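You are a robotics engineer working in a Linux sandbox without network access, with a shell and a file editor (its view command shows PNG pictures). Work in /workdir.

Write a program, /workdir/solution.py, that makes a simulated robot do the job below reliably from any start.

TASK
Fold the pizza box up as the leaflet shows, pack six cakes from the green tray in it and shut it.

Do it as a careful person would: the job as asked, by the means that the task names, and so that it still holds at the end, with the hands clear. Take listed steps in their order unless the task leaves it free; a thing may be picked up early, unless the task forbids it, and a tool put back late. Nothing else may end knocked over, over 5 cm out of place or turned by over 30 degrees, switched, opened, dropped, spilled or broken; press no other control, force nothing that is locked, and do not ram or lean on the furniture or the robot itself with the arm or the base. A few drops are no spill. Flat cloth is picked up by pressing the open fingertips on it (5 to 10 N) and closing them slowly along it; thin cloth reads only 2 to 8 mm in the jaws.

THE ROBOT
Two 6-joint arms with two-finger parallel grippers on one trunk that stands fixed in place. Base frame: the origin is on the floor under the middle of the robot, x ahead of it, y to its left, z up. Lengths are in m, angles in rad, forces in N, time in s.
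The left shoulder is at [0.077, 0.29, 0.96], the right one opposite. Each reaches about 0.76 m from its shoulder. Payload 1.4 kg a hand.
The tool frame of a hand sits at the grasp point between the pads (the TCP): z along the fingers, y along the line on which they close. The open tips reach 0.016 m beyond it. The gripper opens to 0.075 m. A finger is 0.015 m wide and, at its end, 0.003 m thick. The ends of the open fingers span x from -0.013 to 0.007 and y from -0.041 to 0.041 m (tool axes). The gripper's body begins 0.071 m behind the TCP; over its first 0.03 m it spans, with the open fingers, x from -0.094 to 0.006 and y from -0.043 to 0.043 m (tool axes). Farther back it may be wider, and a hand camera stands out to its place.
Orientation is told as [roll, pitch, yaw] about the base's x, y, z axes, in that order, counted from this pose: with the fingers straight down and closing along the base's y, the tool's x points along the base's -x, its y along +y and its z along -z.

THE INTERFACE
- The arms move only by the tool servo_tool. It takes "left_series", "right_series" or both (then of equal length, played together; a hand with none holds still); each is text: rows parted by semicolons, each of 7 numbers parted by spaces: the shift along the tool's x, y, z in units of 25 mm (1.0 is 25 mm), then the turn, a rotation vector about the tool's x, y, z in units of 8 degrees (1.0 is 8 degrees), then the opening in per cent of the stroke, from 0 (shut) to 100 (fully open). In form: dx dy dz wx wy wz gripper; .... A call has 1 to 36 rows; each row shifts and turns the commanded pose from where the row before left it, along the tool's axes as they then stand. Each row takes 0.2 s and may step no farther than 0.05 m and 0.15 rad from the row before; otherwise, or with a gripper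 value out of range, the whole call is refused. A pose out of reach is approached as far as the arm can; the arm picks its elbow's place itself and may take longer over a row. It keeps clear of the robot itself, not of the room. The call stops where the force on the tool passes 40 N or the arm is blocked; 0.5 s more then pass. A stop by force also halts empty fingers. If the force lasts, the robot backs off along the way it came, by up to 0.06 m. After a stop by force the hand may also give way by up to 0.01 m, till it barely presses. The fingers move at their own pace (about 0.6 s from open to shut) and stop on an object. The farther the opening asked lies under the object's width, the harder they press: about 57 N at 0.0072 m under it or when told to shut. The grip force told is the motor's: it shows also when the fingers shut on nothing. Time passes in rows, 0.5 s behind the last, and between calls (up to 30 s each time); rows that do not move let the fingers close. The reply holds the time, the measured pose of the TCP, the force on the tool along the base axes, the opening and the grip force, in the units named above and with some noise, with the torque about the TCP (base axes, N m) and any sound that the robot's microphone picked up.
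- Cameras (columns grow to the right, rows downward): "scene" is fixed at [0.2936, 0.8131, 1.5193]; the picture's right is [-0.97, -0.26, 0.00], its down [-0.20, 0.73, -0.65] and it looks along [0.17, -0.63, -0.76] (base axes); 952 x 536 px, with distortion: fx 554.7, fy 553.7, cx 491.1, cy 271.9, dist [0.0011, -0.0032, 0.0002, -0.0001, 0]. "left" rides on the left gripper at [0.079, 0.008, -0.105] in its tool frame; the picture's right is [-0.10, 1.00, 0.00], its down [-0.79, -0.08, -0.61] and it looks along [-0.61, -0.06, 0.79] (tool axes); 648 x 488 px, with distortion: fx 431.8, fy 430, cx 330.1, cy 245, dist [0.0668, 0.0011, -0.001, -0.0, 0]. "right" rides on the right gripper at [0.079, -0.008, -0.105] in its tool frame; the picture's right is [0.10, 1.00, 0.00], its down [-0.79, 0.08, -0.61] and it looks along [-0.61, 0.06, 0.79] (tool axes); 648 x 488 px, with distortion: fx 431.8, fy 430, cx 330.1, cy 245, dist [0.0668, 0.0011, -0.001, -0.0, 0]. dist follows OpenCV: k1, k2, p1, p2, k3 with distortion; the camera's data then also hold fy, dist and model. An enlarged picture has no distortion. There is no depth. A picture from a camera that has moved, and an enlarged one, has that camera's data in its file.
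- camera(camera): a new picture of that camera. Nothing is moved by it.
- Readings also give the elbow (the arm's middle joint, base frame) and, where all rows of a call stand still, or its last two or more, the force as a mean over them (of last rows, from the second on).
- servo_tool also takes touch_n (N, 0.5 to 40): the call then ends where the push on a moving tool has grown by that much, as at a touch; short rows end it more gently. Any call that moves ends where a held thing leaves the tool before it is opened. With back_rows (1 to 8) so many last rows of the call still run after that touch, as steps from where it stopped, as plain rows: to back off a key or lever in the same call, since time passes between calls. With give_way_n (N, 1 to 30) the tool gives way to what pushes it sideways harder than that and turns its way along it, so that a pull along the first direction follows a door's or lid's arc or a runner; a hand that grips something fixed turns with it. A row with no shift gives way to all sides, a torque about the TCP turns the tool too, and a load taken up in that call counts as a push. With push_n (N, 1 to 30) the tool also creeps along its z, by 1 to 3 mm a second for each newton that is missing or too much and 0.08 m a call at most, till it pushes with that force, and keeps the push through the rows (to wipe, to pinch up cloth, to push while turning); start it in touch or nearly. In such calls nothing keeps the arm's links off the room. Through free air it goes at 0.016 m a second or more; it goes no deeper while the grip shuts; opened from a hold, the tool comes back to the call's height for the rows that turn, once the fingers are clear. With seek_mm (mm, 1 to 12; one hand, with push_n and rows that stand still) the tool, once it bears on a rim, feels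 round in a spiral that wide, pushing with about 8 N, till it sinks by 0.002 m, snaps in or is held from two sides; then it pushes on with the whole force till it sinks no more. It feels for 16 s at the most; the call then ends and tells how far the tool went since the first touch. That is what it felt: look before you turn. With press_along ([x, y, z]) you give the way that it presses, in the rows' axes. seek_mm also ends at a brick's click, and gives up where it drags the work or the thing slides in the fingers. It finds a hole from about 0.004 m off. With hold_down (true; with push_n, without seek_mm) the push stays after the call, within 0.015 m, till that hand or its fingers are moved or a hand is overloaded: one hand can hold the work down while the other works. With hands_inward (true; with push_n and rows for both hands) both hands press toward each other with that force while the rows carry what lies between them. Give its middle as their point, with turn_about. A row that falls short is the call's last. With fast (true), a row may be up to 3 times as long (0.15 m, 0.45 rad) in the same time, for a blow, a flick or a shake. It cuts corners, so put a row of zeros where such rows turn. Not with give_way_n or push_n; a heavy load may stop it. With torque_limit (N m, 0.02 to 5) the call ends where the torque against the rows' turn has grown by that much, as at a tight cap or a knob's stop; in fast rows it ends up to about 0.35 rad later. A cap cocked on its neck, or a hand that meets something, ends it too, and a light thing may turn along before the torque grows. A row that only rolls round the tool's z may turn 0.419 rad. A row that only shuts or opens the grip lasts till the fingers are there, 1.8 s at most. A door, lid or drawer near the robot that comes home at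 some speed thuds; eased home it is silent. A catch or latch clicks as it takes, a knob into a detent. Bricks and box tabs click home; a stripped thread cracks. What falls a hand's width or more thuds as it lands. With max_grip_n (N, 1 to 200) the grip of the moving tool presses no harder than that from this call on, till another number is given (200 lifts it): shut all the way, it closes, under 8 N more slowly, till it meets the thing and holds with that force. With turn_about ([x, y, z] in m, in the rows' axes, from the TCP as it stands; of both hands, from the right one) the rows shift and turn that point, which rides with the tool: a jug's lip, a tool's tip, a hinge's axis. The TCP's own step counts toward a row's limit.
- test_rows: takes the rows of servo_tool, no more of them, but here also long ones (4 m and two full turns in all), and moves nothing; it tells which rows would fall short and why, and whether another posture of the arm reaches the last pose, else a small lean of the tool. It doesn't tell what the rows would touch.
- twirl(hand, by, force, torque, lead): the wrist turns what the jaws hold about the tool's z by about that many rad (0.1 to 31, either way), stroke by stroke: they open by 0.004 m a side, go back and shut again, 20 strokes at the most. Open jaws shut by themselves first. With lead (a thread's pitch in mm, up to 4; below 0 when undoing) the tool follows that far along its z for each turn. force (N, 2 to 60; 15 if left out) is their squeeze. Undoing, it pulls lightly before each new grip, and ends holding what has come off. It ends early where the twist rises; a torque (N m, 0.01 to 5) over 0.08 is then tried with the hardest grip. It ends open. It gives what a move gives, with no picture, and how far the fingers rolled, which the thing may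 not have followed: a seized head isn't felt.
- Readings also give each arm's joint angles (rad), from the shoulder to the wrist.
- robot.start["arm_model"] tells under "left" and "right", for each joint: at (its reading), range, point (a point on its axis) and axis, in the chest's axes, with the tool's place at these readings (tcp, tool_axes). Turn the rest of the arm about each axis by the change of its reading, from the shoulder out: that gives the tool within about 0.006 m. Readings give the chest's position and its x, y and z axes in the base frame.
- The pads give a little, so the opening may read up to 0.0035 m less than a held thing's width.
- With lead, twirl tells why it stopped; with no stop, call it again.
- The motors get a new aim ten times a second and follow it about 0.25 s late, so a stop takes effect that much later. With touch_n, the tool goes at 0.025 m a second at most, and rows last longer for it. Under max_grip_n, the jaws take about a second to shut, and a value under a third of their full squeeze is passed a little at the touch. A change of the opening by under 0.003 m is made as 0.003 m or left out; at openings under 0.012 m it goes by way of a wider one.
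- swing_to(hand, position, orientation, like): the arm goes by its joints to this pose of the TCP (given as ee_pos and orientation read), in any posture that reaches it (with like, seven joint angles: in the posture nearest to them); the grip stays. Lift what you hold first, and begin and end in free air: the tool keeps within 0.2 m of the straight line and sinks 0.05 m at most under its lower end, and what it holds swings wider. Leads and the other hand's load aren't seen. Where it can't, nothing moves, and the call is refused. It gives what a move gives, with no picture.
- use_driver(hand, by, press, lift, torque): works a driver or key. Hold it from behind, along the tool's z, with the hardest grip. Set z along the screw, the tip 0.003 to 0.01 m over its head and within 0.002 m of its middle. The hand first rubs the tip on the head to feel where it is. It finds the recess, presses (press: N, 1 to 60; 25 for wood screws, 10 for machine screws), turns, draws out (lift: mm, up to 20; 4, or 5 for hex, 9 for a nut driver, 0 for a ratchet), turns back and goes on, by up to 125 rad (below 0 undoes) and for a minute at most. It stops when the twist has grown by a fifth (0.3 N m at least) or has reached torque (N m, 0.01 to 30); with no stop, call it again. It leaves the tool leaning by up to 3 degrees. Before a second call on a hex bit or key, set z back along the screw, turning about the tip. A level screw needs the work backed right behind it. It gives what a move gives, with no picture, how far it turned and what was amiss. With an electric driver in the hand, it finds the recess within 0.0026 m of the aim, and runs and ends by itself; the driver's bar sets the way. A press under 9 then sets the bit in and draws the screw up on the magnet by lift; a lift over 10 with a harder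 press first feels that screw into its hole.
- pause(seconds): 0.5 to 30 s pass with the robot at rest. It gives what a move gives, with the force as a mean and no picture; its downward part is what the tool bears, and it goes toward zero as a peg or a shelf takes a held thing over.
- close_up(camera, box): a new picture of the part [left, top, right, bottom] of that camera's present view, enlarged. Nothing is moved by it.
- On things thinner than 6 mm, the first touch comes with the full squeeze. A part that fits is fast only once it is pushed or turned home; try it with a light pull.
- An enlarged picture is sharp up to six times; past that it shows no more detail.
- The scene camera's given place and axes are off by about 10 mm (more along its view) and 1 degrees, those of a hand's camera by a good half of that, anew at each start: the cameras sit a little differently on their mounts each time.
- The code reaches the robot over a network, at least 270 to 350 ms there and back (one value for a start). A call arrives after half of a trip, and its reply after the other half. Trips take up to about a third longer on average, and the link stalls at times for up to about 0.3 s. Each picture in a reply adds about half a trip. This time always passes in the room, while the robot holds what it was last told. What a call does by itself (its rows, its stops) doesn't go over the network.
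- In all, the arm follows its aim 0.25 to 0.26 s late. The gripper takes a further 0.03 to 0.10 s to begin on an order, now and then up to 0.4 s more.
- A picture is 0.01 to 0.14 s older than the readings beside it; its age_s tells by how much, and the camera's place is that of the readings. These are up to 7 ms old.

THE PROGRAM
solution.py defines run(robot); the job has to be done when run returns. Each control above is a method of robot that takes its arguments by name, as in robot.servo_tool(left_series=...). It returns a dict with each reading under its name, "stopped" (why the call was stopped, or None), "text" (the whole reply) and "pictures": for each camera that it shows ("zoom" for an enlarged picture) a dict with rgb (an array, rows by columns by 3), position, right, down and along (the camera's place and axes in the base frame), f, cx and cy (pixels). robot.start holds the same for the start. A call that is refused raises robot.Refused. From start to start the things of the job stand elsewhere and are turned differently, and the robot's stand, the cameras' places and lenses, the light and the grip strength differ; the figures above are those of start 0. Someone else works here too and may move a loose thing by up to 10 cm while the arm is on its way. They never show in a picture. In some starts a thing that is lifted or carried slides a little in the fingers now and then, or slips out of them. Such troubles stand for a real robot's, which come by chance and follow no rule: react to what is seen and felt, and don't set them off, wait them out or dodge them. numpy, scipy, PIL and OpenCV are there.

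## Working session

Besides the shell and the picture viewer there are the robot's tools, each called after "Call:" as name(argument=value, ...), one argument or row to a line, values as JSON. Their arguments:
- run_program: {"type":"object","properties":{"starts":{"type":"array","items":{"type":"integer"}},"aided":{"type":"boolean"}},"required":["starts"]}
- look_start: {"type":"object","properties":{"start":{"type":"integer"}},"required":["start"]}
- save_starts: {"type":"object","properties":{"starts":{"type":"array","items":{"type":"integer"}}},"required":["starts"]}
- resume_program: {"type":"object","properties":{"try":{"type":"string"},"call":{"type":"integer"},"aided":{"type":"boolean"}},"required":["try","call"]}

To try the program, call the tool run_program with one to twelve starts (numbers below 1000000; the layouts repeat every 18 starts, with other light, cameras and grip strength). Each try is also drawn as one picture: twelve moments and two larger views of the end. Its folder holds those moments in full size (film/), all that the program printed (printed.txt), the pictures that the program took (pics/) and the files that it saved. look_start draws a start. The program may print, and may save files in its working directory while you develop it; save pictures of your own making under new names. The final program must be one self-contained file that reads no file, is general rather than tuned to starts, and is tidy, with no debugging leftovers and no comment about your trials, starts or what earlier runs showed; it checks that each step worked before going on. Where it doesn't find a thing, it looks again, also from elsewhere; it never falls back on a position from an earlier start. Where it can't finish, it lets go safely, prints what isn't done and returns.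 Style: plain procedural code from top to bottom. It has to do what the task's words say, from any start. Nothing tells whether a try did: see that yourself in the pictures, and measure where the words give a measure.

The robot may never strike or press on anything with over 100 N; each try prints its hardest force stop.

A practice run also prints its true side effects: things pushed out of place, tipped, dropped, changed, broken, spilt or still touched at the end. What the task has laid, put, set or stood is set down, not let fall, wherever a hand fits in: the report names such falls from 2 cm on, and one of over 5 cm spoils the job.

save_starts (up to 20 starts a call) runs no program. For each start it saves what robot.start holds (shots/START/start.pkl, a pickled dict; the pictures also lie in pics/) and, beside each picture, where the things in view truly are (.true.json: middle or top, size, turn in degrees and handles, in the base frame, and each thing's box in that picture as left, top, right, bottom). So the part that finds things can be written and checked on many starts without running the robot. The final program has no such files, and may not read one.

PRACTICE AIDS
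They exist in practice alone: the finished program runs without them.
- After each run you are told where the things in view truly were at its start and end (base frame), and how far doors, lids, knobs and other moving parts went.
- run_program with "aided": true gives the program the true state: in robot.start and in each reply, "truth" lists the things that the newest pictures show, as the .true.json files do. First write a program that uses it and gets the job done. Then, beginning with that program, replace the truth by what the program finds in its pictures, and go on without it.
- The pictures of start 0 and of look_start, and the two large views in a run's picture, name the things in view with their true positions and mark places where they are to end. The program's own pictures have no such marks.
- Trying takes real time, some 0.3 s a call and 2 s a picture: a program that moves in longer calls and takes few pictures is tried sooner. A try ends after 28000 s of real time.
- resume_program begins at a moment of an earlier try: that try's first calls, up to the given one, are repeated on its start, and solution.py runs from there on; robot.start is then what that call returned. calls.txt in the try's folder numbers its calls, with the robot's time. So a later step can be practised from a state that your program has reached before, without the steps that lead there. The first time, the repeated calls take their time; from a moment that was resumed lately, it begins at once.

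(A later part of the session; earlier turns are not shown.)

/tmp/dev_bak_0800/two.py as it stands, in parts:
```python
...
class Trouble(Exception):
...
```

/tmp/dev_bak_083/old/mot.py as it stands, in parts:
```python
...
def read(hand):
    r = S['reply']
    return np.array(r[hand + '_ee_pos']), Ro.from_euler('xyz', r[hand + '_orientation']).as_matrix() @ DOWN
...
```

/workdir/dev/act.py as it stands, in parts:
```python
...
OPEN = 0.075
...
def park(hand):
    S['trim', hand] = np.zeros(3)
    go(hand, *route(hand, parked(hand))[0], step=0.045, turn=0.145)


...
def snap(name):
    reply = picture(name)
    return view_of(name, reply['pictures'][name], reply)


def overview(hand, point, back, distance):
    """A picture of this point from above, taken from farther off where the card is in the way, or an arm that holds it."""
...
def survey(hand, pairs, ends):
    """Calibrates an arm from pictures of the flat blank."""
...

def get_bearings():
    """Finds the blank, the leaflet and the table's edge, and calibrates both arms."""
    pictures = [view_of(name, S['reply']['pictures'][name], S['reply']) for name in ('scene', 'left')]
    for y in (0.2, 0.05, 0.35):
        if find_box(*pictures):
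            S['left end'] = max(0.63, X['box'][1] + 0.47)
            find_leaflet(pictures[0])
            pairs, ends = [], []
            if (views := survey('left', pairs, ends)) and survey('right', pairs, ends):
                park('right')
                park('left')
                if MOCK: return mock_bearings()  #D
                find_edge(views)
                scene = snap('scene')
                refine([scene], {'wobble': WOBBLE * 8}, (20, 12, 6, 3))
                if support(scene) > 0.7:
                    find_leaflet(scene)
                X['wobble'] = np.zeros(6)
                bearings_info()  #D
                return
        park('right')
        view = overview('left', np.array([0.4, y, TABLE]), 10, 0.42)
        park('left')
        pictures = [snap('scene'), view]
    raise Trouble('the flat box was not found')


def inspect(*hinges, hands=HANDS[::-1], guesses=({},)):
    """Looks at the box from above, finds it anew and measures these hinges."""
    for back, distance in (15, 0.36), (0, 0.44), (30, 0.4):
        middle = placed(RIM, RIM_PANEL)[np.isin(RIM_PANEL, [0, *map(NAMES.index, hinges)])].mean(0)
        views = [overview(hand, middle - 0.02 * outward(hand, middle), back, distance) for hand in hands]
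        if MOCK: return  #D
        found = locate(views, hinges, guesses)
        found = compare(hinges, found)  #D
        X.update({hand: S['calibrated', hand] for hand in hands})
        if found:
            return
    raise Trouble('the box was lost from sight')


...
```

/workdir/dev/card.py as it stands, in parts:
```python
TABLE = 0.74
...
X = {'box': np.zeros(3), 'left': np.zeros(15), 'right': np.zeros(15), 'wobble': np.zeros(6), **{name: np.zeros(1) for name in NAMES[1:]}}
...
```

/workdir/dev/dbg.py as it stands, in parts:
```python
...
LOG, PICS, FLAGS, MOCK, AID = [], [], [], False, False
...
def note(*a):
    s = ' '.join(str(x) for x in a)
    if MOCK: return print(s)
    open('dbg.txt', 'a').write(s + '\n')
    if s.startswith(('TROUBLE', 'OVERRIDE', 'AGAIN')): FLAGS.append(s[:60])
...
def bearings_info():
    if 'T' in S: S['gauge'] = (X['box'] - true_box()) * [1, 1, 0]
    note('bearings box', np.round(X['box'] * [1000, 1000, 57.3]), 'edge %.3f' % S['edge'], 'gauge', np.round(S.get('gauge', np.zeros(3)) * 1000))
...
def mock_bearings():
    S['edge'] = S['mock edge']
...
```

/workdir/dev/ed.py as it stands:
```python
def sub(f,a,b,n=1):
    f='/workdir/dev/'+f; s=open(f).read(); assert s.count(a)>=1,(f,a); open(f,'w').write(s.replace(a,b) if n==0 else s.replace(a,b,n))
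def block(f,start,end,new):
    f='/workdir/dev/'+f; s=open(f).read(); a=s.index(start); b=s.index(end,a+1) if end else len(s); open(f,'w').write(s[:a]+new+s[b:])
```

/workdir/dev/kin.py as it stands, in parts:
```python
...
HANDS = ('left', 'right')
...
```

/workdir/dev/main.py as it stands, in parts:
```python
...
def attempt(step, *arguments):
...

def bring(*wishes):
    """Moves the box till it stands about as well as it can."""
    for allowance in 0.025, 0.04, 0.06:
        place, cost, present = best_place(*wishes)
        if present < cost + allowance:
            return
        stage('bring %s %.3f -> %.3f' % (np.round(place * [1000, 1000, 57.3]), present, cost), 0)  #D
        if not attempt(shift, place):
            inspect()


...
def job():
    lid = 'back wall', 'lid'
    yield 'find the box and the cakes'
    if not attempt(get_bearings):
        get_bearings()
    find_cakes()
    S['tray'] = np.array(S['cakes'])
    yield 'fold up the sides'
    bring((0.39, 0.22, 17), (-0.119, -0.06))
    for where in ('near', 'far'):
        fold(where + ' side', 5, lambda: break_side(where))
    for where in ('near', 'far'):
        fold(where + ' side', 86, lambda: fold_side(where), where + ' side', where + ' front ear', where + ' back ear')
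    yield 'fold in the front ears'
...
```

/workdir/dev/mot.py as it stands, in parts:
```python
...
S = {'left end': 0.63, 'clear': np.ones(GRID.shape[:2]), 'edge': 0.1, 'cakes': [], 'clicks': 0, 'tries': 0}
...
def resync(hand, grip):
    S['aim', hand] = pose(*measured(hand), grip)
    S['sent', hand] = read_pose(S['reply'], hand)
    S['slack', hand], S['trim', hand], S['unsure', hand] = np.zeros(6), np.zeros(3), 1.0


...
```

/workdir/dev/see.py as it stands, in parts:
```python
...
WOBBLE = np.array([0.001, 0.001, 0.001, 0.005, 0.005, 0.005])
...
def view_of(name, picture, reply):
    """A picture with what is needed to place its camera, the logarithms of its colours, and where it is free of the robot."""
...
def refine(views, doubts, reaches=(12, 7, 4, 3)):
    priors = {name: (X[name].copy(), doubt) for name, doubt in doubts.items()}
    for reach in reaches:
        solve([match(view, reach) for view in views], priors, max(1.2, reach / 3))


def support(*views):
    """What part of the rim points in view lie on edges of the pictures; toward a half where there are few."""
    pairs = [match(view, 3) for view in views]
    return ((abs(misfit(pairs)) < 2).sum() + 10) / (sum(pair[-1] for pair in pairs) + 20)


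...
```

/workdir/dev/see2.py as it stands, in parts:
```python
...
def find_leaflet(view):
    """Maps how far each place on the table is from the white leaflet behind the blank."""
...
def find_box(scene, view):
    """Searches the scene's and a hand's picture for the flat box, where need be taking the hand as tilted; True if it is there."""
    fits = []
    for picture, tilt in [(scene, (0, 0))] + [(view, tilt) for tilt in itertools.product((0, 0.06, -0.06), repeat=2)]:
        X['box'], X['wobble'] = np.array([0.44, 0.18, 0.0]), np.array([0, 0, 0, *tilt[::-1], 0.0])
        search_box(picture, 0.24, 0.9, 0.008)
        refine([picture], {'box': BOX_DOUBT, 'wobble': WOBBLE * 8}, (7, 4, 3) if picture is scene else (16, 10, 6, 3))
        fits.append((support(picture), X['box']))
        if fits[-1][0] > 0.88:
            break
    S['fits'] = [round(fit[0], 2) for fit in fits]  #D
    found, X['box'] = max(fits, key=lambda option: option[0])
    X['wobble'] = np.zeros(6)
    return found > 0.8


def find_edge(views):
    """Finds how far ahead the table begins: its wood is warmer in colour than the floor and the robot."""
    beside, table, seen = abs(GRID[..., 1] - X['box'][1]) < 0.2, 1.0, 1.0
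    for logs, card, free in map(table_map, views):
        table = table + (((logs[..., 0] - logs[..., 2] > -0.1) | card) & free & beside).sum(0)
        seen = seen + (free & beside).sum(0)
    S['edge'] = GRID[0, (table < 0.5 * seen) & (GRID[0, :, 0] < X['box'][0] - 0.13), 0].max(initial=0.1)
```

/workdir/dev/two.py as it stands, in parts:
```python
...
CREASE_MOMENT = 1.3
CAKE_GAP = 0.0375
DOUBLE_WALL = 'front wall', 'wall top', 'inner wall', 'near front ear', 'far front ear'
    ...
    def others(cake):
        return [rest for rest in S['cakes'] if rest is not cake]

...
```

```bash
cd /workdir; cat > /tmp/e2.py <<'E'
exec(open('/workdir/dev/ed.py').read())
sub('see2.py',"np.array([0, 0, 0, *tilt[::-1], 0.0])","np.array([0, 0, 0, *tilt, 0.0])")
sub('see2.py',"[(scene, (0, 0))] + [(view, tilt) for tilt in itertools.product((0, 0.06, -0.06), repeat=2)]","[(scene, (0, 0))] + [(view, (pitch, swing)) for swing in (0, 0.06, -0.06) for pitch in (0, -0.06, 0.06)]")
block('act.py','def get_bearings():','def inspect(','''def size_up(scene, view):
    """Finds the blank, the leaflet and the table's edge, and calibrates both arms."""
    if not find_box(scene, view):
        raise Trouble('the flat box was not found')
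    note('found', np.array(S['fits']))  #D
    S['left end'] = max(0.63, X['box'][1] + 0.47)
    find_leaflet(scene)
    pairs, ends = [], []
    if not (views := survey('left', pairs, ends)) or not survey('right', pairs, ends):
        raise Trouble('the pictures of the flat box disagree')
    park('right')
    park('left')
    if MOCK: return mock_bearings()  #D
    find_edge(views)
    scene = snap('scene')
    refine([scene], {'wobble': WOBBLE * 8}, (20, 12, 6, 3))
    if support(scene) > 0.7:
        find_leaflet(scene)
    X['wobble'] = np.zeros(6)
    bearings_info()  #D


''')
sub('main.py','def bring(*wishes):','''def get_bearings():
    """Sizes up the work place from the first pictures, or else afresh from others."""
    views = [view_of(name, S['reply']['pictures'][name], S['reply']) for name in ('scene', 'left')]
    for y in 0.2, 0.05, 0.35:
        if attempt(size_up, *views):
            return
        for hand in HANDS:
            X[hand] = np.zeros_like(X[hand])
            resync(hand, OPEN)
        park('right')
        view = overview('left', np.array([0.4, y, TABLE]), 10, 0.42)
        park('left')
        views = snap('scene'), view
    size_up(*views)


def bring(*wishes):''')
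sub('main.py','''    if not attempt(get_bearings):
        get_bearings()
''','''    get_bearings()
''')
E
python3 /tmp/e2.py; grep -n "CAKE_GAP =" dev/*.py; sed -i 's/^CAKE_GAP = 0.0375/CAKE_GAP = 0.0405/' dev/two.py; cat dev/kin.py dev/card.py; sed -n 1,330p dev/two.py
```

```text
dev/two.py:5:CAKE_GAP = 0.0375
import itertools
import re
import numpy as np
import cv2
from scipy.optimize import least_squares
from scipy.spatial.distance import cdist
from scipy.spatial.transform import Rotation

HANDS = ('left', 'right')
SHOULDER = {'left': np.array([0.06, 0.3, 0.96]), 'right': np.array([0.06, -0.3, 0.96])}
UP = np.array([0.0, 0.0, 1.0])
DOWN = np.diag([-1.0, 1.0, -1.0])
TIP = np.array([0.0, 0.0, 0.016])
WRIST = np.array([-0.0441, 0.0, -0.1825])
STIFFNESS = np.array([80.0, 80.0, 80.0, 10.0, 10.0, 10.0])


def turned(vector):
    return cv2.Rodrigues(np.asarray(vector, float))[0]


def rot(axis, degrees):
    return turned(unit(axis) * np.radians(degrees))


def cross(a, b):
    return np.array([a[1] * b[2] - a[2] * b[1], a[2] * b[0] - a[0] * b[2], a[0] * b[1] - a[1] * b[0]])


def unit(v):
    return np.asarray(v, float) / np.linalg.norm(v)


def joints(hand, tip, R):
    """Joint angles for a fingertip pose, and the least margin to a limit (negative: out of reach)."""
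    w = tip + R @ WRIST - SHOULDER[hand]
    turn = np.arctan2(w[1], w[0])
    out = np.array([np.cos(turn), np.sin(turn), 0.0])
    pitch = np.arctan2(R[:, 2] @ out, R[2, 2]) % (2 * np.pi)
    swing = np.arcsin(np.clip(R[:, 2] @ cross(UP, out), -1, 1))
    axis = np.sin(pitch) * UP - np.cos(pitch) * out
    roll = np.arctan2(axis @ R[:, 1], -axis @ R[:, 0])
    r, h = w @ out - 0.02 - 0.074 * np.sin(pitch), w[2] - 0.074 * np.cos(pitch)
    span = np.hypot(r, h)
    bend = np.arccos(np.clip((span ** 2 - 0.264 ** 2 - 0.2522 ** 2) / (2 * 0.264 * 0.2522), -1, 1))
    lift = np.arctan2(r, h) - np.arctan2(0.2522 * np.sin(bend), 0.264 + 0.2522 * np.cos(bend))
    elbow = bend + 0.2405
    wrist = pitch - lift - elbow
    margin = min(2.059 - lift, 3.054 - elbow, 1.535 - abs(wrist), 1.535 - abs(swing), 2.059 - abs(roll), (0.5162 - span) * 8)
    return np.array([turn, lift, elbow, wrist, swing, roll]), margin


def chain(hand, q):
    """Fingertip pose, joint places and joint axes for the given joint angles."""
    out = np.array([np.cos(q[0]), np.sin(q[0]), 0.0])
    side = cross(UP, out)
    points = [SHOULDER[hand], SHOULDER[hand] + 0.02 * out]
    for length, angle in [(0.264, q[1]), (0.2522, q[1] + q[2] - 0.2405), (0.074, q[1] + q[2] + q[3])]:
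        along = np.sin(angle) * out + np.cos(angle) * UP
        points.append(points[-1] + length * along)
    axis = cross(along, side)
    z = np.cos(q[4]) * along + np.sin(q[4]) * side
    x = -np.cos(q[5]) * axis + np.sin(q[5]) * cross(axis, z)
    R = np.array([x, cross(z, x), z]).T
    return points[-1] - R @ WRIST, R, np.array(points + points[-1:]), np.array([UP, side, side, side, axis, z])


TABLE = 0.74
HALF_CARD = 0.0015


def blank():
    """Panels of the flat blank as name: (parent, outline in m). An outline starts with its hinge and runs anticlockwise.
    The box frame has u across the blank, v from the front wall to the lid and z up."""
    panels = {
        'base': (None, [(-101.5, -81.5), (101.5, -81.5), (101.5, 81.5), (-101.5, 81.5)]),
        'front wall': ('base', [(101.5, -81.5), (-101.5, -81.5), (-101.5, -132.5), (101.5, -132.5)]),
        'wall top': ('front wall', [(97.3, -132.5), (-97.3, -132.5), (-97.1, -139.5), (97.1, -139.5)]),
        'inner wall': ('wall top', [(97.1, -139.5), (-97.1, -139.5), (-95.1, -188), (-73, -188), (-71.4, -191), (-39.8, -191), (-38, -188),
                                    (38, -188), (39.8, -191), (71.4, -191), (73, -188), (95.1, -188)]),
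        'back wall': ('base', [(-101.5, 81.5), (101.5, 81.5), (101.5, 132.5), (-101.5, 132.5)]),
        'lid': ('back wall', [(-97.5, 132.5), (97.5, 132.5), (97.5, 285.8), (-97.5, 285.8)]),
        'lid flap': ('lid', [(-92, 285.8), (92, 285.8), (80.7, 328.8), (-80.7, 328.8)])}
    for name, parent, outline in [
            ('side', 'base', [(101.5, 78.3), (101.5, -78.3), (152.4, -78.3), (152.4, 78.3)]),
            ('front ear', 'side', [(150.6, -78.3), (104.8, -78.3), (104.8, -136.5), (140, -136.5), (150.6, -117)]),
            ('back ear', 'side', [(104.8, 78.3), (150.6, 78.3), (150.6, 117), (140, 136.5), (104.8, 136.5)]),
            ('wing', 'lid', [(97.5, 279), (97.5, 137.8), (104.7, 139), (113, 144), (124, 156), (140.6, 186), (140.6, 262)])]:
        mirrored = [(-u, v) for u, v in outline[1::-1] + outline[:1:-1]]
        for where, points in (('far ', outline), ('near ', mirrored)):
            panels[where + name] = (where + parent if parent == 'side' else parent, points)
    return {name: (parent, np.array([(u / 1000, v / 1000, HALF_CARD) for u, v in points])) for name, (parent, points) in panels.items()}


PANELS = blank()


def inside(outline, points):
    hull = outline if len(outline) < 12 else outline[[0, 1, 2, -1]]
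    edges = np.roll(hull, -1, 0) - hull
    d = points[:, None] - hull
    return (edges[:, 0] * d[..., 1] - edges[:, 1] * d[..., 0] > 0).all(1)


def rims():
    """Points along the panels' outlines, the direction into the card at each, its panel and, on a crease, the panel that hinges there."""
    slots = [np.array([(u, -0.0735, HALF_CARD), (u + 0.0365, -0.0735, HALF_CARD), (u + 0.0365, -0.0785, HALF_CARD), (u, -0.0785, HALF_CARD)])
             for u in (-0.074, 0.0375)]
    points = []
    for k, outline in [*enumerate(OUTLINES), *((0, slot) for slot in slots)]:
        for a, b in zip(outline, np.roll(outline, -1, 0)):
            n, inward = int(np.linalg.norm(b - a) / 0.005), np.cross(UP, unit(b - a))
            for p in (a + (b - a) * (i + 0.5) / n for i in range(n)):
                hinges = [max(k, j) for j, other in enumerate(OUTLINES) if j != k and inside(other, (p - 0.001 * inward)[None])[0]]
                points.append((p, inward, k, max(hinges, default=0)))
    return [np.array(column) for column in zip(*points)]


NAMES, OUTLINES = list(PANELS), [outline for _, outline in PANELS.values()]
BOUNDS = [np.array([end(outline, 0) for outline in OUTLINES]) for end in (np.min, np.max)]
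RIM, RIM_INWARD, RIM_PANEL, RIM_HINGE = rims()

# What is estimated from pictures: the box's place (x, y, turn), its hinge angles (degrees), each arm's errors
# (joint offsets, shift of its base, its camera's seat) and the wobble of one view.
X = {'box': np.zeros(3), 'left': np.zeros(15), 'right': np.zeros(15), 'wobble': np.zeros(6), **{name: np.zeros(1) for name in NAMES[1:]}}


def angle_of(name):
    return X[name][0]


def believe(name, angle):
    X[name] = np.array([angle], float)


def box_frame():
    return np.array([*X['box'][:2], TABLE]), turned(UP * X['box'][2])


def on_box(u, v, z=0.0):
    origin, B = box_frame()
    return origin + B @ [u, v, z]


def panel_frames(angles={}):
    """Turn and shift that take each panel from the flat blank to where it is, or would be with these hinge angles."""
    frames = {'base': box_frame()[::-1]}
    for name in NAMES[1:]:
        parent, outline = PANELS[name]
        A, a = frames[parent]
        R = rot(outline[1] - outline[0], angles.get(name, angle_of(name)))
        frames[name] = A @ R, a + A @ (outline[0] - R @ outline[0])
    return [np.array(column) for column in zip(*frames.values())]


def lineage(name):
    return [name] + lineage(PANELS[name][0]) if name else []


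def placed(points, panels, frames=None):
    turns, shifts = frames or panel_frames()
    return np.einsum('nij,nj->ni', turns[panels], points) + shifts[panels]


SPRINGBACK = [0, 13, 17, 29, 40, 54, 71, 102, 119, 146], [0, 0, 3, 10, 16, 24, 34, 51, 63, 88]
CREASE_MOMENT = 1.3
CAKE_GAP = 0.0405
DOUBLE_WALL = 'front wall', 'wall top', 'inner wall', 'near front ear', 'far front ear'


def springs_back(name, peak):
    believe(name, max(angle_of(name), np.interp(peak, *SPRINGBACK)))


def lifted(hand, height=0.075):
    aim = pose(*S['aim', hand][:3])
    return raised(hand, aim, max(height, aim[0][2] - TABLE + 0.04))


def lift(hand, height=0.075):
    make_room(hand, lifted(hand, height))
    go(hand, pose(*S['aim', hand][:3]), lifted(hand, height))


def let_go():
    play({hand: through(hand, [pose(*S['aim', hand][:3])]) for hand in HANDS})
    play({hand: through(hand, [lifted(hand)]) for hand in HANDS})


def hovering(hand, aim, distance=0.08):
    return eased(hand, pose(aim[0] - aim[1][:, 2] * distance, *aim[1:3]))


def hardest(hand, aim, direction, most=18.0, besides=np.zeros(3)):
    """The hardest push this way, besides a given one, that the soft arm gives at this pose without taking itself for blocked."""
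    (a, A, *_), (b, B, *_) = (strained(hand, pose(*aim[:3], force)) for force in (np.zeros(3), unit(direction) * 10 + besides))
    return besides + unit(direction) * min(most, 0.95 / np.linalg.norm(b - a), 3.2 / Rotation.from_matrix(A.T @ B).magnitude())


def reach_merit(hand, *poses):
    return np.interp(margin(hand, *poses), [-1, 0.04, 0.2], [-2, 0, 0.05])


def room_merit(room, least, ample):
    """Room counts a little up to an ample measure, and heavily where it falls under the least."""
    return np.interp(room, [least - 0.1, least, ample], [-2, 0, 2.5 * (ample - least)])


def stances(hand, spots, against, angles={}):
    """Poses in which the shut fingers can press on the card at these spots, each with its merit."""
    frames, found = panel_frames(angles), []
    for spot in spots:
        point = on_box(*spot, 0.003)
        out = outward(hand, point)
        for back, sideways, roll in itertools.product((-15, 0, 15, 28, 40), (-30, -15, 0, 15, 30), range(-100, 101, 40)):
            aim = pose(point, rot(cross(out, UP), back) @ rot(out, sideways) @ rot(UP, roll) @ facing(-out))
            if point[0] > S['edge'] + 0.012 and (reach := margin(hand, aim)) > 0.05:
                balls = spheres(hand, aim)
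                if (room := off_card(balls[2:], frames)) > 0.004 and (height := (balls[14:, 2] - balls[14:, 3]).min() - TABLE) > 0.025:
                    aim = pose(*aim[:3], hardest(hand, aim, -UP, besides=against))
                    room = min(room, 0.015) + min(height, 0.05)
                    found.append((min(reach, 0.25) * 0.15 - np.hypot(back, sideways) * 0.0002 + 2 * room + np.interp(-aim[3][2], [5, 9, 18], [-0.08, 0.012, 0.066])
                                  + room_merit(leeway(hand, aim), 0.01, 0.025), aim))
    return [stance for stance in found if stance[0] > 0]


def team_up(works, spots, against=np.zeros(3), angles={}):
    """The best pair of a work, given as (hand, merit, poses, particulars), and a hold for the other hand."""
    pairs, frames = [], panel_frames()
    for hand in {work[0] for work in works}:
        holder = other(hand)
        holds = [(merit, aim, claimed(holder, raised(holder, aim, 0.075)), taken(holder, aim)) for merit, aim in stances(holder, spots, against, angles)]
        rated = [(merit + reach_merit(hand, *poses) + 3 * min(off_card(spheres(hand, poses[1])[8:], frames), 0.012), poses, how)
                 for worker, merit, poses, how in works if worker == hand and holds]
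        for merit, poses, how in sorted(rated, key=lambda work: -work[0])[:14]:
            waiting, busy = claimed(hand, poses[0]), np.vstack([taken(hand, p) for p in poses])
            merit += room_merit(min(leeway(hand, p) for p in poses), 0.008, 0.022)
            for worth, aim, over, down in holds:
                spin = max(abs(cross(p[0] - aim[0], p[3])[2]) for p in poses)
                room = room_merit(min(apart(over, waiting), apart(down, busy)), 0.028, 0.048)
                pairs.append((merit + worth + room - 0.2 * max(spin - 0.25, 0), hand, how, aim, poses))
    return best(pairs or [(-9, None, None, None, None)])


def press(hand, aim):
    go(hand, raised(hand, aim, aim[0][2] - TABLE + 0.015))
    go(hand, pose(*aim[:3]), pose(*aim[:3], UP * aim[3][2] * 0.7), aim, step=0.006)


def supposing(place, function, *arguments):
    """What the function would give with the box at this place."""
    now, X['box'] = X['box'], np.array(place, float)
    result = function(*arguments)
    X['box'] = now
    return result


def box_room(rest=(-0.025, 0.06)):
    """The room that the box leaves to the leaflet and the trunk and to the tray, and how far its point `rest` is in from the table's edge."""
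    points = placed(RIM[::4], RIM_PANEL[::4])
    low = points[points[:, 2] < TABLE + 0.04, :2]
    return np.array([off_room(np.c_[points, np.zeros(len(points))]), cdist(low, S['tray'][:, :2]).min() - 0.06, on_box(*rest)[0] - S['edge']])


def best_place(ideal, *rest):
    """The place nearest to an ideal one (x, y, degrees) that has room for the box; its cost, and that of the present place."""
    def cost(place):
        return abs(place - ideal) @ [1, 0.5, 0.15] + 3 * np.maximum(0.028 - supposing(place, box_room, *rest), 0).sum()

    ideal = np.multiply(ideal, [1, 1, np.pi / 180])
    place = np.array([ideal[0], max(ideal[1], S['tray'][:, 1].max() + 0.3), ideal[2]])
    for step in [0.03] * 6 + [0.01] * 4 + [0.004] * 3:
        place = min((place + np.multiply(way, [step, step, 3 * step]) for way in itertools.product((0, -1, 1), repeat=3)), key=cost)
    return place, cost(place), cost(X['box'])


def better_place(plan, merit):
    """A place nearby where the arms have more room for a plan that has this merit here, or None."""
    def cost(place):
        return 0.2 * abs(place - X['box']) @ [1, 1, 0.2] + np.interp(supposing(place, box_room).min(), [-0.1, 0.004, 0.02], [5, 0.06, 0])

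    places = X['box'] + np.array(list(itertools.product(range(-4, 5), range(-2, 3), range(-3, 4)))) * [0.01, 0.03, 0.09]
    worth, found = merit + 0.05, None
    for place in sorted(places, key=cost)[:100] if merit < 0.29 else []:
        if (value := supposing(place, plan)[0] - cost(place)) > worth:
            worth, found = value, place
        if found is not None and worth > 0.33 - cost(place):
            break
    return found


def get_ready(plan, *hinges, movable=True):
    """Moves the box if the plan is cramped where it stands, brings both hands over their places and looks.
    Returns the working hand, the particulars of its work and the hold."""
    merit, hand, how, stance, poses = plan()
    for _ in range(2 * movable):
        if (place := better_place(plan, merit)) is None:
            break
        note('SHIFT %.2f' % merit, np.round(X['box'] * [1000, 1000, 57.3]), np.round(place * [1000, 1000, 57.3]))  #D
        shift(place)
        merit, hand, how, stance, poses = plan()
    if hand is None:
        raise Trouble('no arm reaches there')
    plan_info(hand, how, stance, poses, merit)  #D
    travel(hand, poses[0])
    travel(other(hand), raised(other(hand), stance, max(0.075, stance[0][2] - TABLE + 0.03)))
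    look(*HANDS, hinges=hinges)
    return hand, how, stance


def shift(place):
    (carry if angle_of('far front ear') > 60 else drag)(place)
    inspect()


def drag(place):
    """Both hands press on the card and slide it to this place (x, y, turn). They turn it best from far apart.
    Where the soft arms lag, they are sent farther."""
    origin, change = box_frame()[0], place - X['box']

    def path(hand, aim):
        points = [origin + k * change * [1, 1, 0] + turned(UP * change[2] * k) @ (aim[0] - origin) for k in np.linspace(0, 1, 16)]
        pull = (points[-1] - points[0]) / max(np.linalg.norm(points[-1] - points[0]), 0.012)
        return [eased(hand, pose(point + 0.006 * pull, aim[1], 0, (0.5 * pull - UP) * 6), limit=24) for point in points]

    def spots(v):
        return [(u, v) for u in (-0.04, 0.02, 0.06) if supposing(place, on_box, u, v)[0] > S['edge'] + 0.02][:2]

    works = [('left', merit + 0.3 * v, [raised('left', aim, 0.075), *(pose(*p[:3], -UP * 6) for p in path('left', aim)[::15])], aim)
             for v in (0.16, 0.25) for merit, aim in stances('left', spots(v), np.zeros(3))]
    _, *aims = get_ready(lambda: best((merit - 0.6 * v, *rest) for v in (-0.04, -0.11) for merit, *rest in [team_up(works, spots(v))]), movable=False)
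    for hand, aim in zip(HANDS, aims):
        press(hand, pose(*aim[:3], -UP * 6))
    play({hand: (way := path(hand, aim)) + way[-1:] * 2 for hand, aim in zip(HANDS, aims)})
    for _ in range(4):
        lags = {hand: (S['aim', hand][0] - measured(hand)[0]) * [1, 1, 0] for hand in HANDS}
        show('dragged to %s' % np.round(place * [1000, 1000, 57.3]), HANDS)  #D
        if max(map(np.linalg.norm, lags.values())) < 0.006:
            break
        for hand, lag in lags.items():
            S['trim', hand] = S['trim', hand] + lag * min(0.9, 0.018 / (np.linalg.norm(lag) + 1e-6))
        play({hand: [S['aim', hand]] * 3 for hand in HANDS})
    X['box'] = place
    S.update({('trim', hand): np.zeros(3) for hand in HANDS})
    play({hand: [pose(*S['aim', hand][:3], -UP * 4)] * 2 for hand in HANDS})
    let_go()


def section(name, place, sign, sideways, way=1):
    """An upright plane across a crease of the base: a point under the crease, the way outward, the axes of a tool that closes in it."""
    outline = PANELS[name][1]
    along = unit(outline[1] - outline[0])
    out = box_frame()[1] @ cross(UP, along) * way
    R = rot(out, sideways) @ facing(sign * cross(out, UP))
    return on_box(*((outline[0] + outline[1]) / 2 + np.abs(along) * place)[:2], max(-0.006 * R[2, 0], 0.01 * R[2, 0])), out, R


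def finger(plane, s, z, push=0.0, down=0.0, gap=0.07, lean=4.0, which=1):
    """The pose that has the outer fingertip (or the inner one) at s beyond the crease and z over the table, and pushes inward and down."""
    point, out, R = plane
    T = rot(cross(UP, out), lean)
    return pose(point + out * s + UP * z - which * T @ out * gap / 2, T @ R, gap, -out * push - UP * down)


def fingertip(hand, plane, which=1):
    """Where that fingertip has got to in the plane."""
    point, out, _ = plane
    tip, R = measured(hand)
    tip = tip - FLEX * S['aim', hand][3][:3] + which * R[:, 1] * np.sign(R[:, 1] @ out) * S['reply'][hand + '_grip_width'] / 2
    return np.array([out, UP]) @ (tip - point)


def catch_path(plane, width, force, resistance, top, n=23):
    """Carries an edge up by friction till the crease has given way."""
    path = []
    for a in np.radians(top) * np.linspace(0, 1, n) ** 1.35:
        along, across = force * np.cos(a), resistance * min(1, 0.12 + a / 0.24)
        path.append(finger(plane, width * np.cos(a), width * np.sin(a), along * np.cos(a) + across * np.sin(a), along * np.sin(a) - across * np.cos(a)))
    return path


def feel_table(hand, plane, s):
    """Sets the outer finger on the table and returns the plane with the height that it felt."""
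    go(hand, finger(plane, s, 0.015))
    go(hand, finger(plane, s, 0), finger(plane, s, 0, 0, 4), step=0.006, wait=1)
    info('table', hand, plane)  #D
    return plane[0] + UP * np.clip(fingertip(hand, plane)[1], -0.003, 0.008), *plane[1:]


def feel_edge(hand, plane, s, z, force):
    """Pushes the outer finger against an edge that should be at s and returns the plane, moved to where the edge is."""
    go(hand, finger(plane, s + 0.01, z, 0, 2 * (z < 0.003)), *(finger(plane, s, z, push, 2 * (z < 0.003)) for push in (3, force)), step=0.005, wait=2)
    info('edge', hand, plane)  #D
    return plane[0] + plane[1] * np.clip(fingertip(hand, plane)[0] - s, -0.006, 0.006), *plane[1:]


def awkwardness(plane, width, place, sign, sideways, way=1):
    """A flap is best taken in its middle, with the hand upright, and not just at the table's edge."""
    return -0.001 * abs(sideways) - 0.1 * abs(place) - 3 * max(0.025 - abs((plane[0] + plane[1] * width)[0] - S['edge'] - 0.005), 0)


def catch_edge(name, width, way, force, top, spots, onward=lambda plane: [], angles={}):
    """Lifts the edge that lies this far from a crease, outward or across the base, while the other hand holds the card down beyond it."""
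    resistance = CREASE_MOMENT * np.linalg.norm(np.diff(PANELS[name][1][:2], axis=0)) / width + 0.2

    def plan():
        works = []
        for hand, *how in itertools.product(HANDS, (-0.045, -0.015, 0.015), (-1, 1), range(-36, 37, 6), [way]):
            plane = section(name, *how)
            poses = [eased(hand, finger(plane, width + 0.01, 0.08)), *catch_path(plane, width, force, resistance, top, 3), *onward(plane)[::-5]]
            works.append((hand, awkwardness(plane, width, *how), poses, how))
        return team_up(works, spots, plane[1] * force * 0.45, angles)

    hand, how, stance = get_ready(plan)
    press(other(hand), stance)
    plane = feel_edge(hand, feel_table(hand, section(name, *how), width + 0.01), width, 0, force)
    path = catch_path(plane, width, force, resistance, top)
    play({hand: path})
    info('carried', hand, plane)  #D
    return hand, plane, path


def break_side(where):
    """Breaks a side's crease: one hand holds that side flat, the other lifts the opposite edge of the blank."""
    name, width, sign = where + ' side', 0.2539, 1 if where == 'far' else -1
    hand, plane, path = catch_edge(name, width, -1, 6, 33, [(sign * 0.119, v) for v in (-0.06, -0.035, -0.01, 0.015)])
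    s, z = fingertip(hand, plane)
    if np.hypot(s, z) > width - 0.013:
        springs_back(name, np.degrees(np.arctan2(z, s)))
        play({hand: path[-2:4:-2] + [finger(plane, width + 0.012, 0.012)]})
    note('broken r%.0f' % (np.hypot(s, z) * 1000))  #D
    let_go()


def sweep_pose(plane, width, angle, resistance):
    """Holds a flap at this angle: up to upright with the finger's face behind its edge, from there with the tip on its back."""
    a = np.radians(angle)
    depth = np.interp(angle, [10, 45, 90, 130], [0.007, 0.011, 0.014, 0.009])
    if angle <= 90:
        push = resistance + np.interp(angle, [20, 90], [min(resistance, 2.5), 0])
        return finger(plane, width * np.cos(a) + 0.001, max(0.001, width * np.sin(a) - depth), push, (push * np.sin(a) - resistance) * np.cos(a),
                      np.interp(angle, [50, 90], [0.07, 0.03]))
    radius, force = width - depth, resistance * width / (width - depth)
    return finger(plane, radius * np.cos(a) + HALF_CARD * np.sin(a), HALF_CARD + radius * np.sin(a) - HALF_CARD * np.cos(a),
                  force * np.sin(a), -force * np.cos(a), 0.03)


def last_push(hand, plane, width, peak, resistance):
    """A side that is to stay upright has to be pressed hard against its stop."""
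    aim = sweep_pose(plane, width, peak, resistance)
    return pose(*aim[:3], hardest(hand, aim, -0.42 * plane[1] - UP, 15.0)) if peak > 130 else aim


def raise_flap(name, width, peak, places, spots):
    """Raises a flap of the base whose edge is off the table while the other hand holds the base down."""
    resistance = CREASE_MOMENT * np.linalg.norm(np.diff(PANELS[name][1][:2], axis=0)) / width

    def plan():
        works = []
        for hand, *how in itertools.product(HANDS, places, (-1, 1), range(-42, 43, 6)):
            plane = section(name, *how)
            poses = [eased(hand, finger(plane, width + 0.01, 0.08)), finger(plane, 0.02, width + 0.035, gap=0.04),
                     *(sweep_pose(plane, width, a, resistance) for a in (10, 50, 90)), last_push(hand, plane, width, peak, resistance)]
            works.append((hand, awkwardness(plane, width, *how), poses, how))
        return team_up(works, spots, plane[1] * resistance * 0.7)

    hand, how, stance = get_ready(plan)
    press(other(hand), stance)
    now = angle_of(name)
    s, z = width * np.cos(np.radians(now)), width * np.sin(np.radians(now))
    plane = feel_table(hand, section(name, *how), s + 0.01 + 0.008 * (now > 25))
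    if now < 25:
        plane = feel_edge(hand, plane, s, max(z - 0.015, 0), resistance + 2.5)
    path = [sweep_pose(plane, width, a, resistance * min(1, 0.1 + (now < 25) + (a - now) / 25)) for a in np.linspace(now, min(peak - 6, 140), 26)]
    go(hand, *path[:13], step=0.02)
    info('half', hand, plane)  #D
    if now < 25 and peak > 130 and fingertip(hand, plane)[0] > 0.036:
        raise Trouble('the finger jammed on the edge')
    go(hand, *path[13:], last_push(hand, plane, width, peak, resistance), step=0.02, wait=3)
    if peak > 130 and fingertip(hand, plane)[1] > 0.01:
        S['reply'] = S['robot'].pause(seconds=30)
    s, z = fingertip(hand, plane)
    reached = np.degrees(np.arctan2(z - HALF_CARD, s) - HALF_CARD / width)
    info('reached %.0f F%.0f' % (reached, np.linalg.norm(S['aim', hand][3])), hand, plane)  #D
    springs_back(name, reached)
    now = angle_of(name)
    go(hand, *(sweep_pose(plane, width, a, resistance * k) for a, k in zip(np.linspace(min(reached, peak), min(now, 90), 6), np.linspace(1, 0, 6))),
       finger(plane, width * np.cos(np.radians(now)) + 0.014, width * np.sin(np.radians(now)) - 0.008, gap=0.04))
    info('off', hand, plane)  #D
    let_go()
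```

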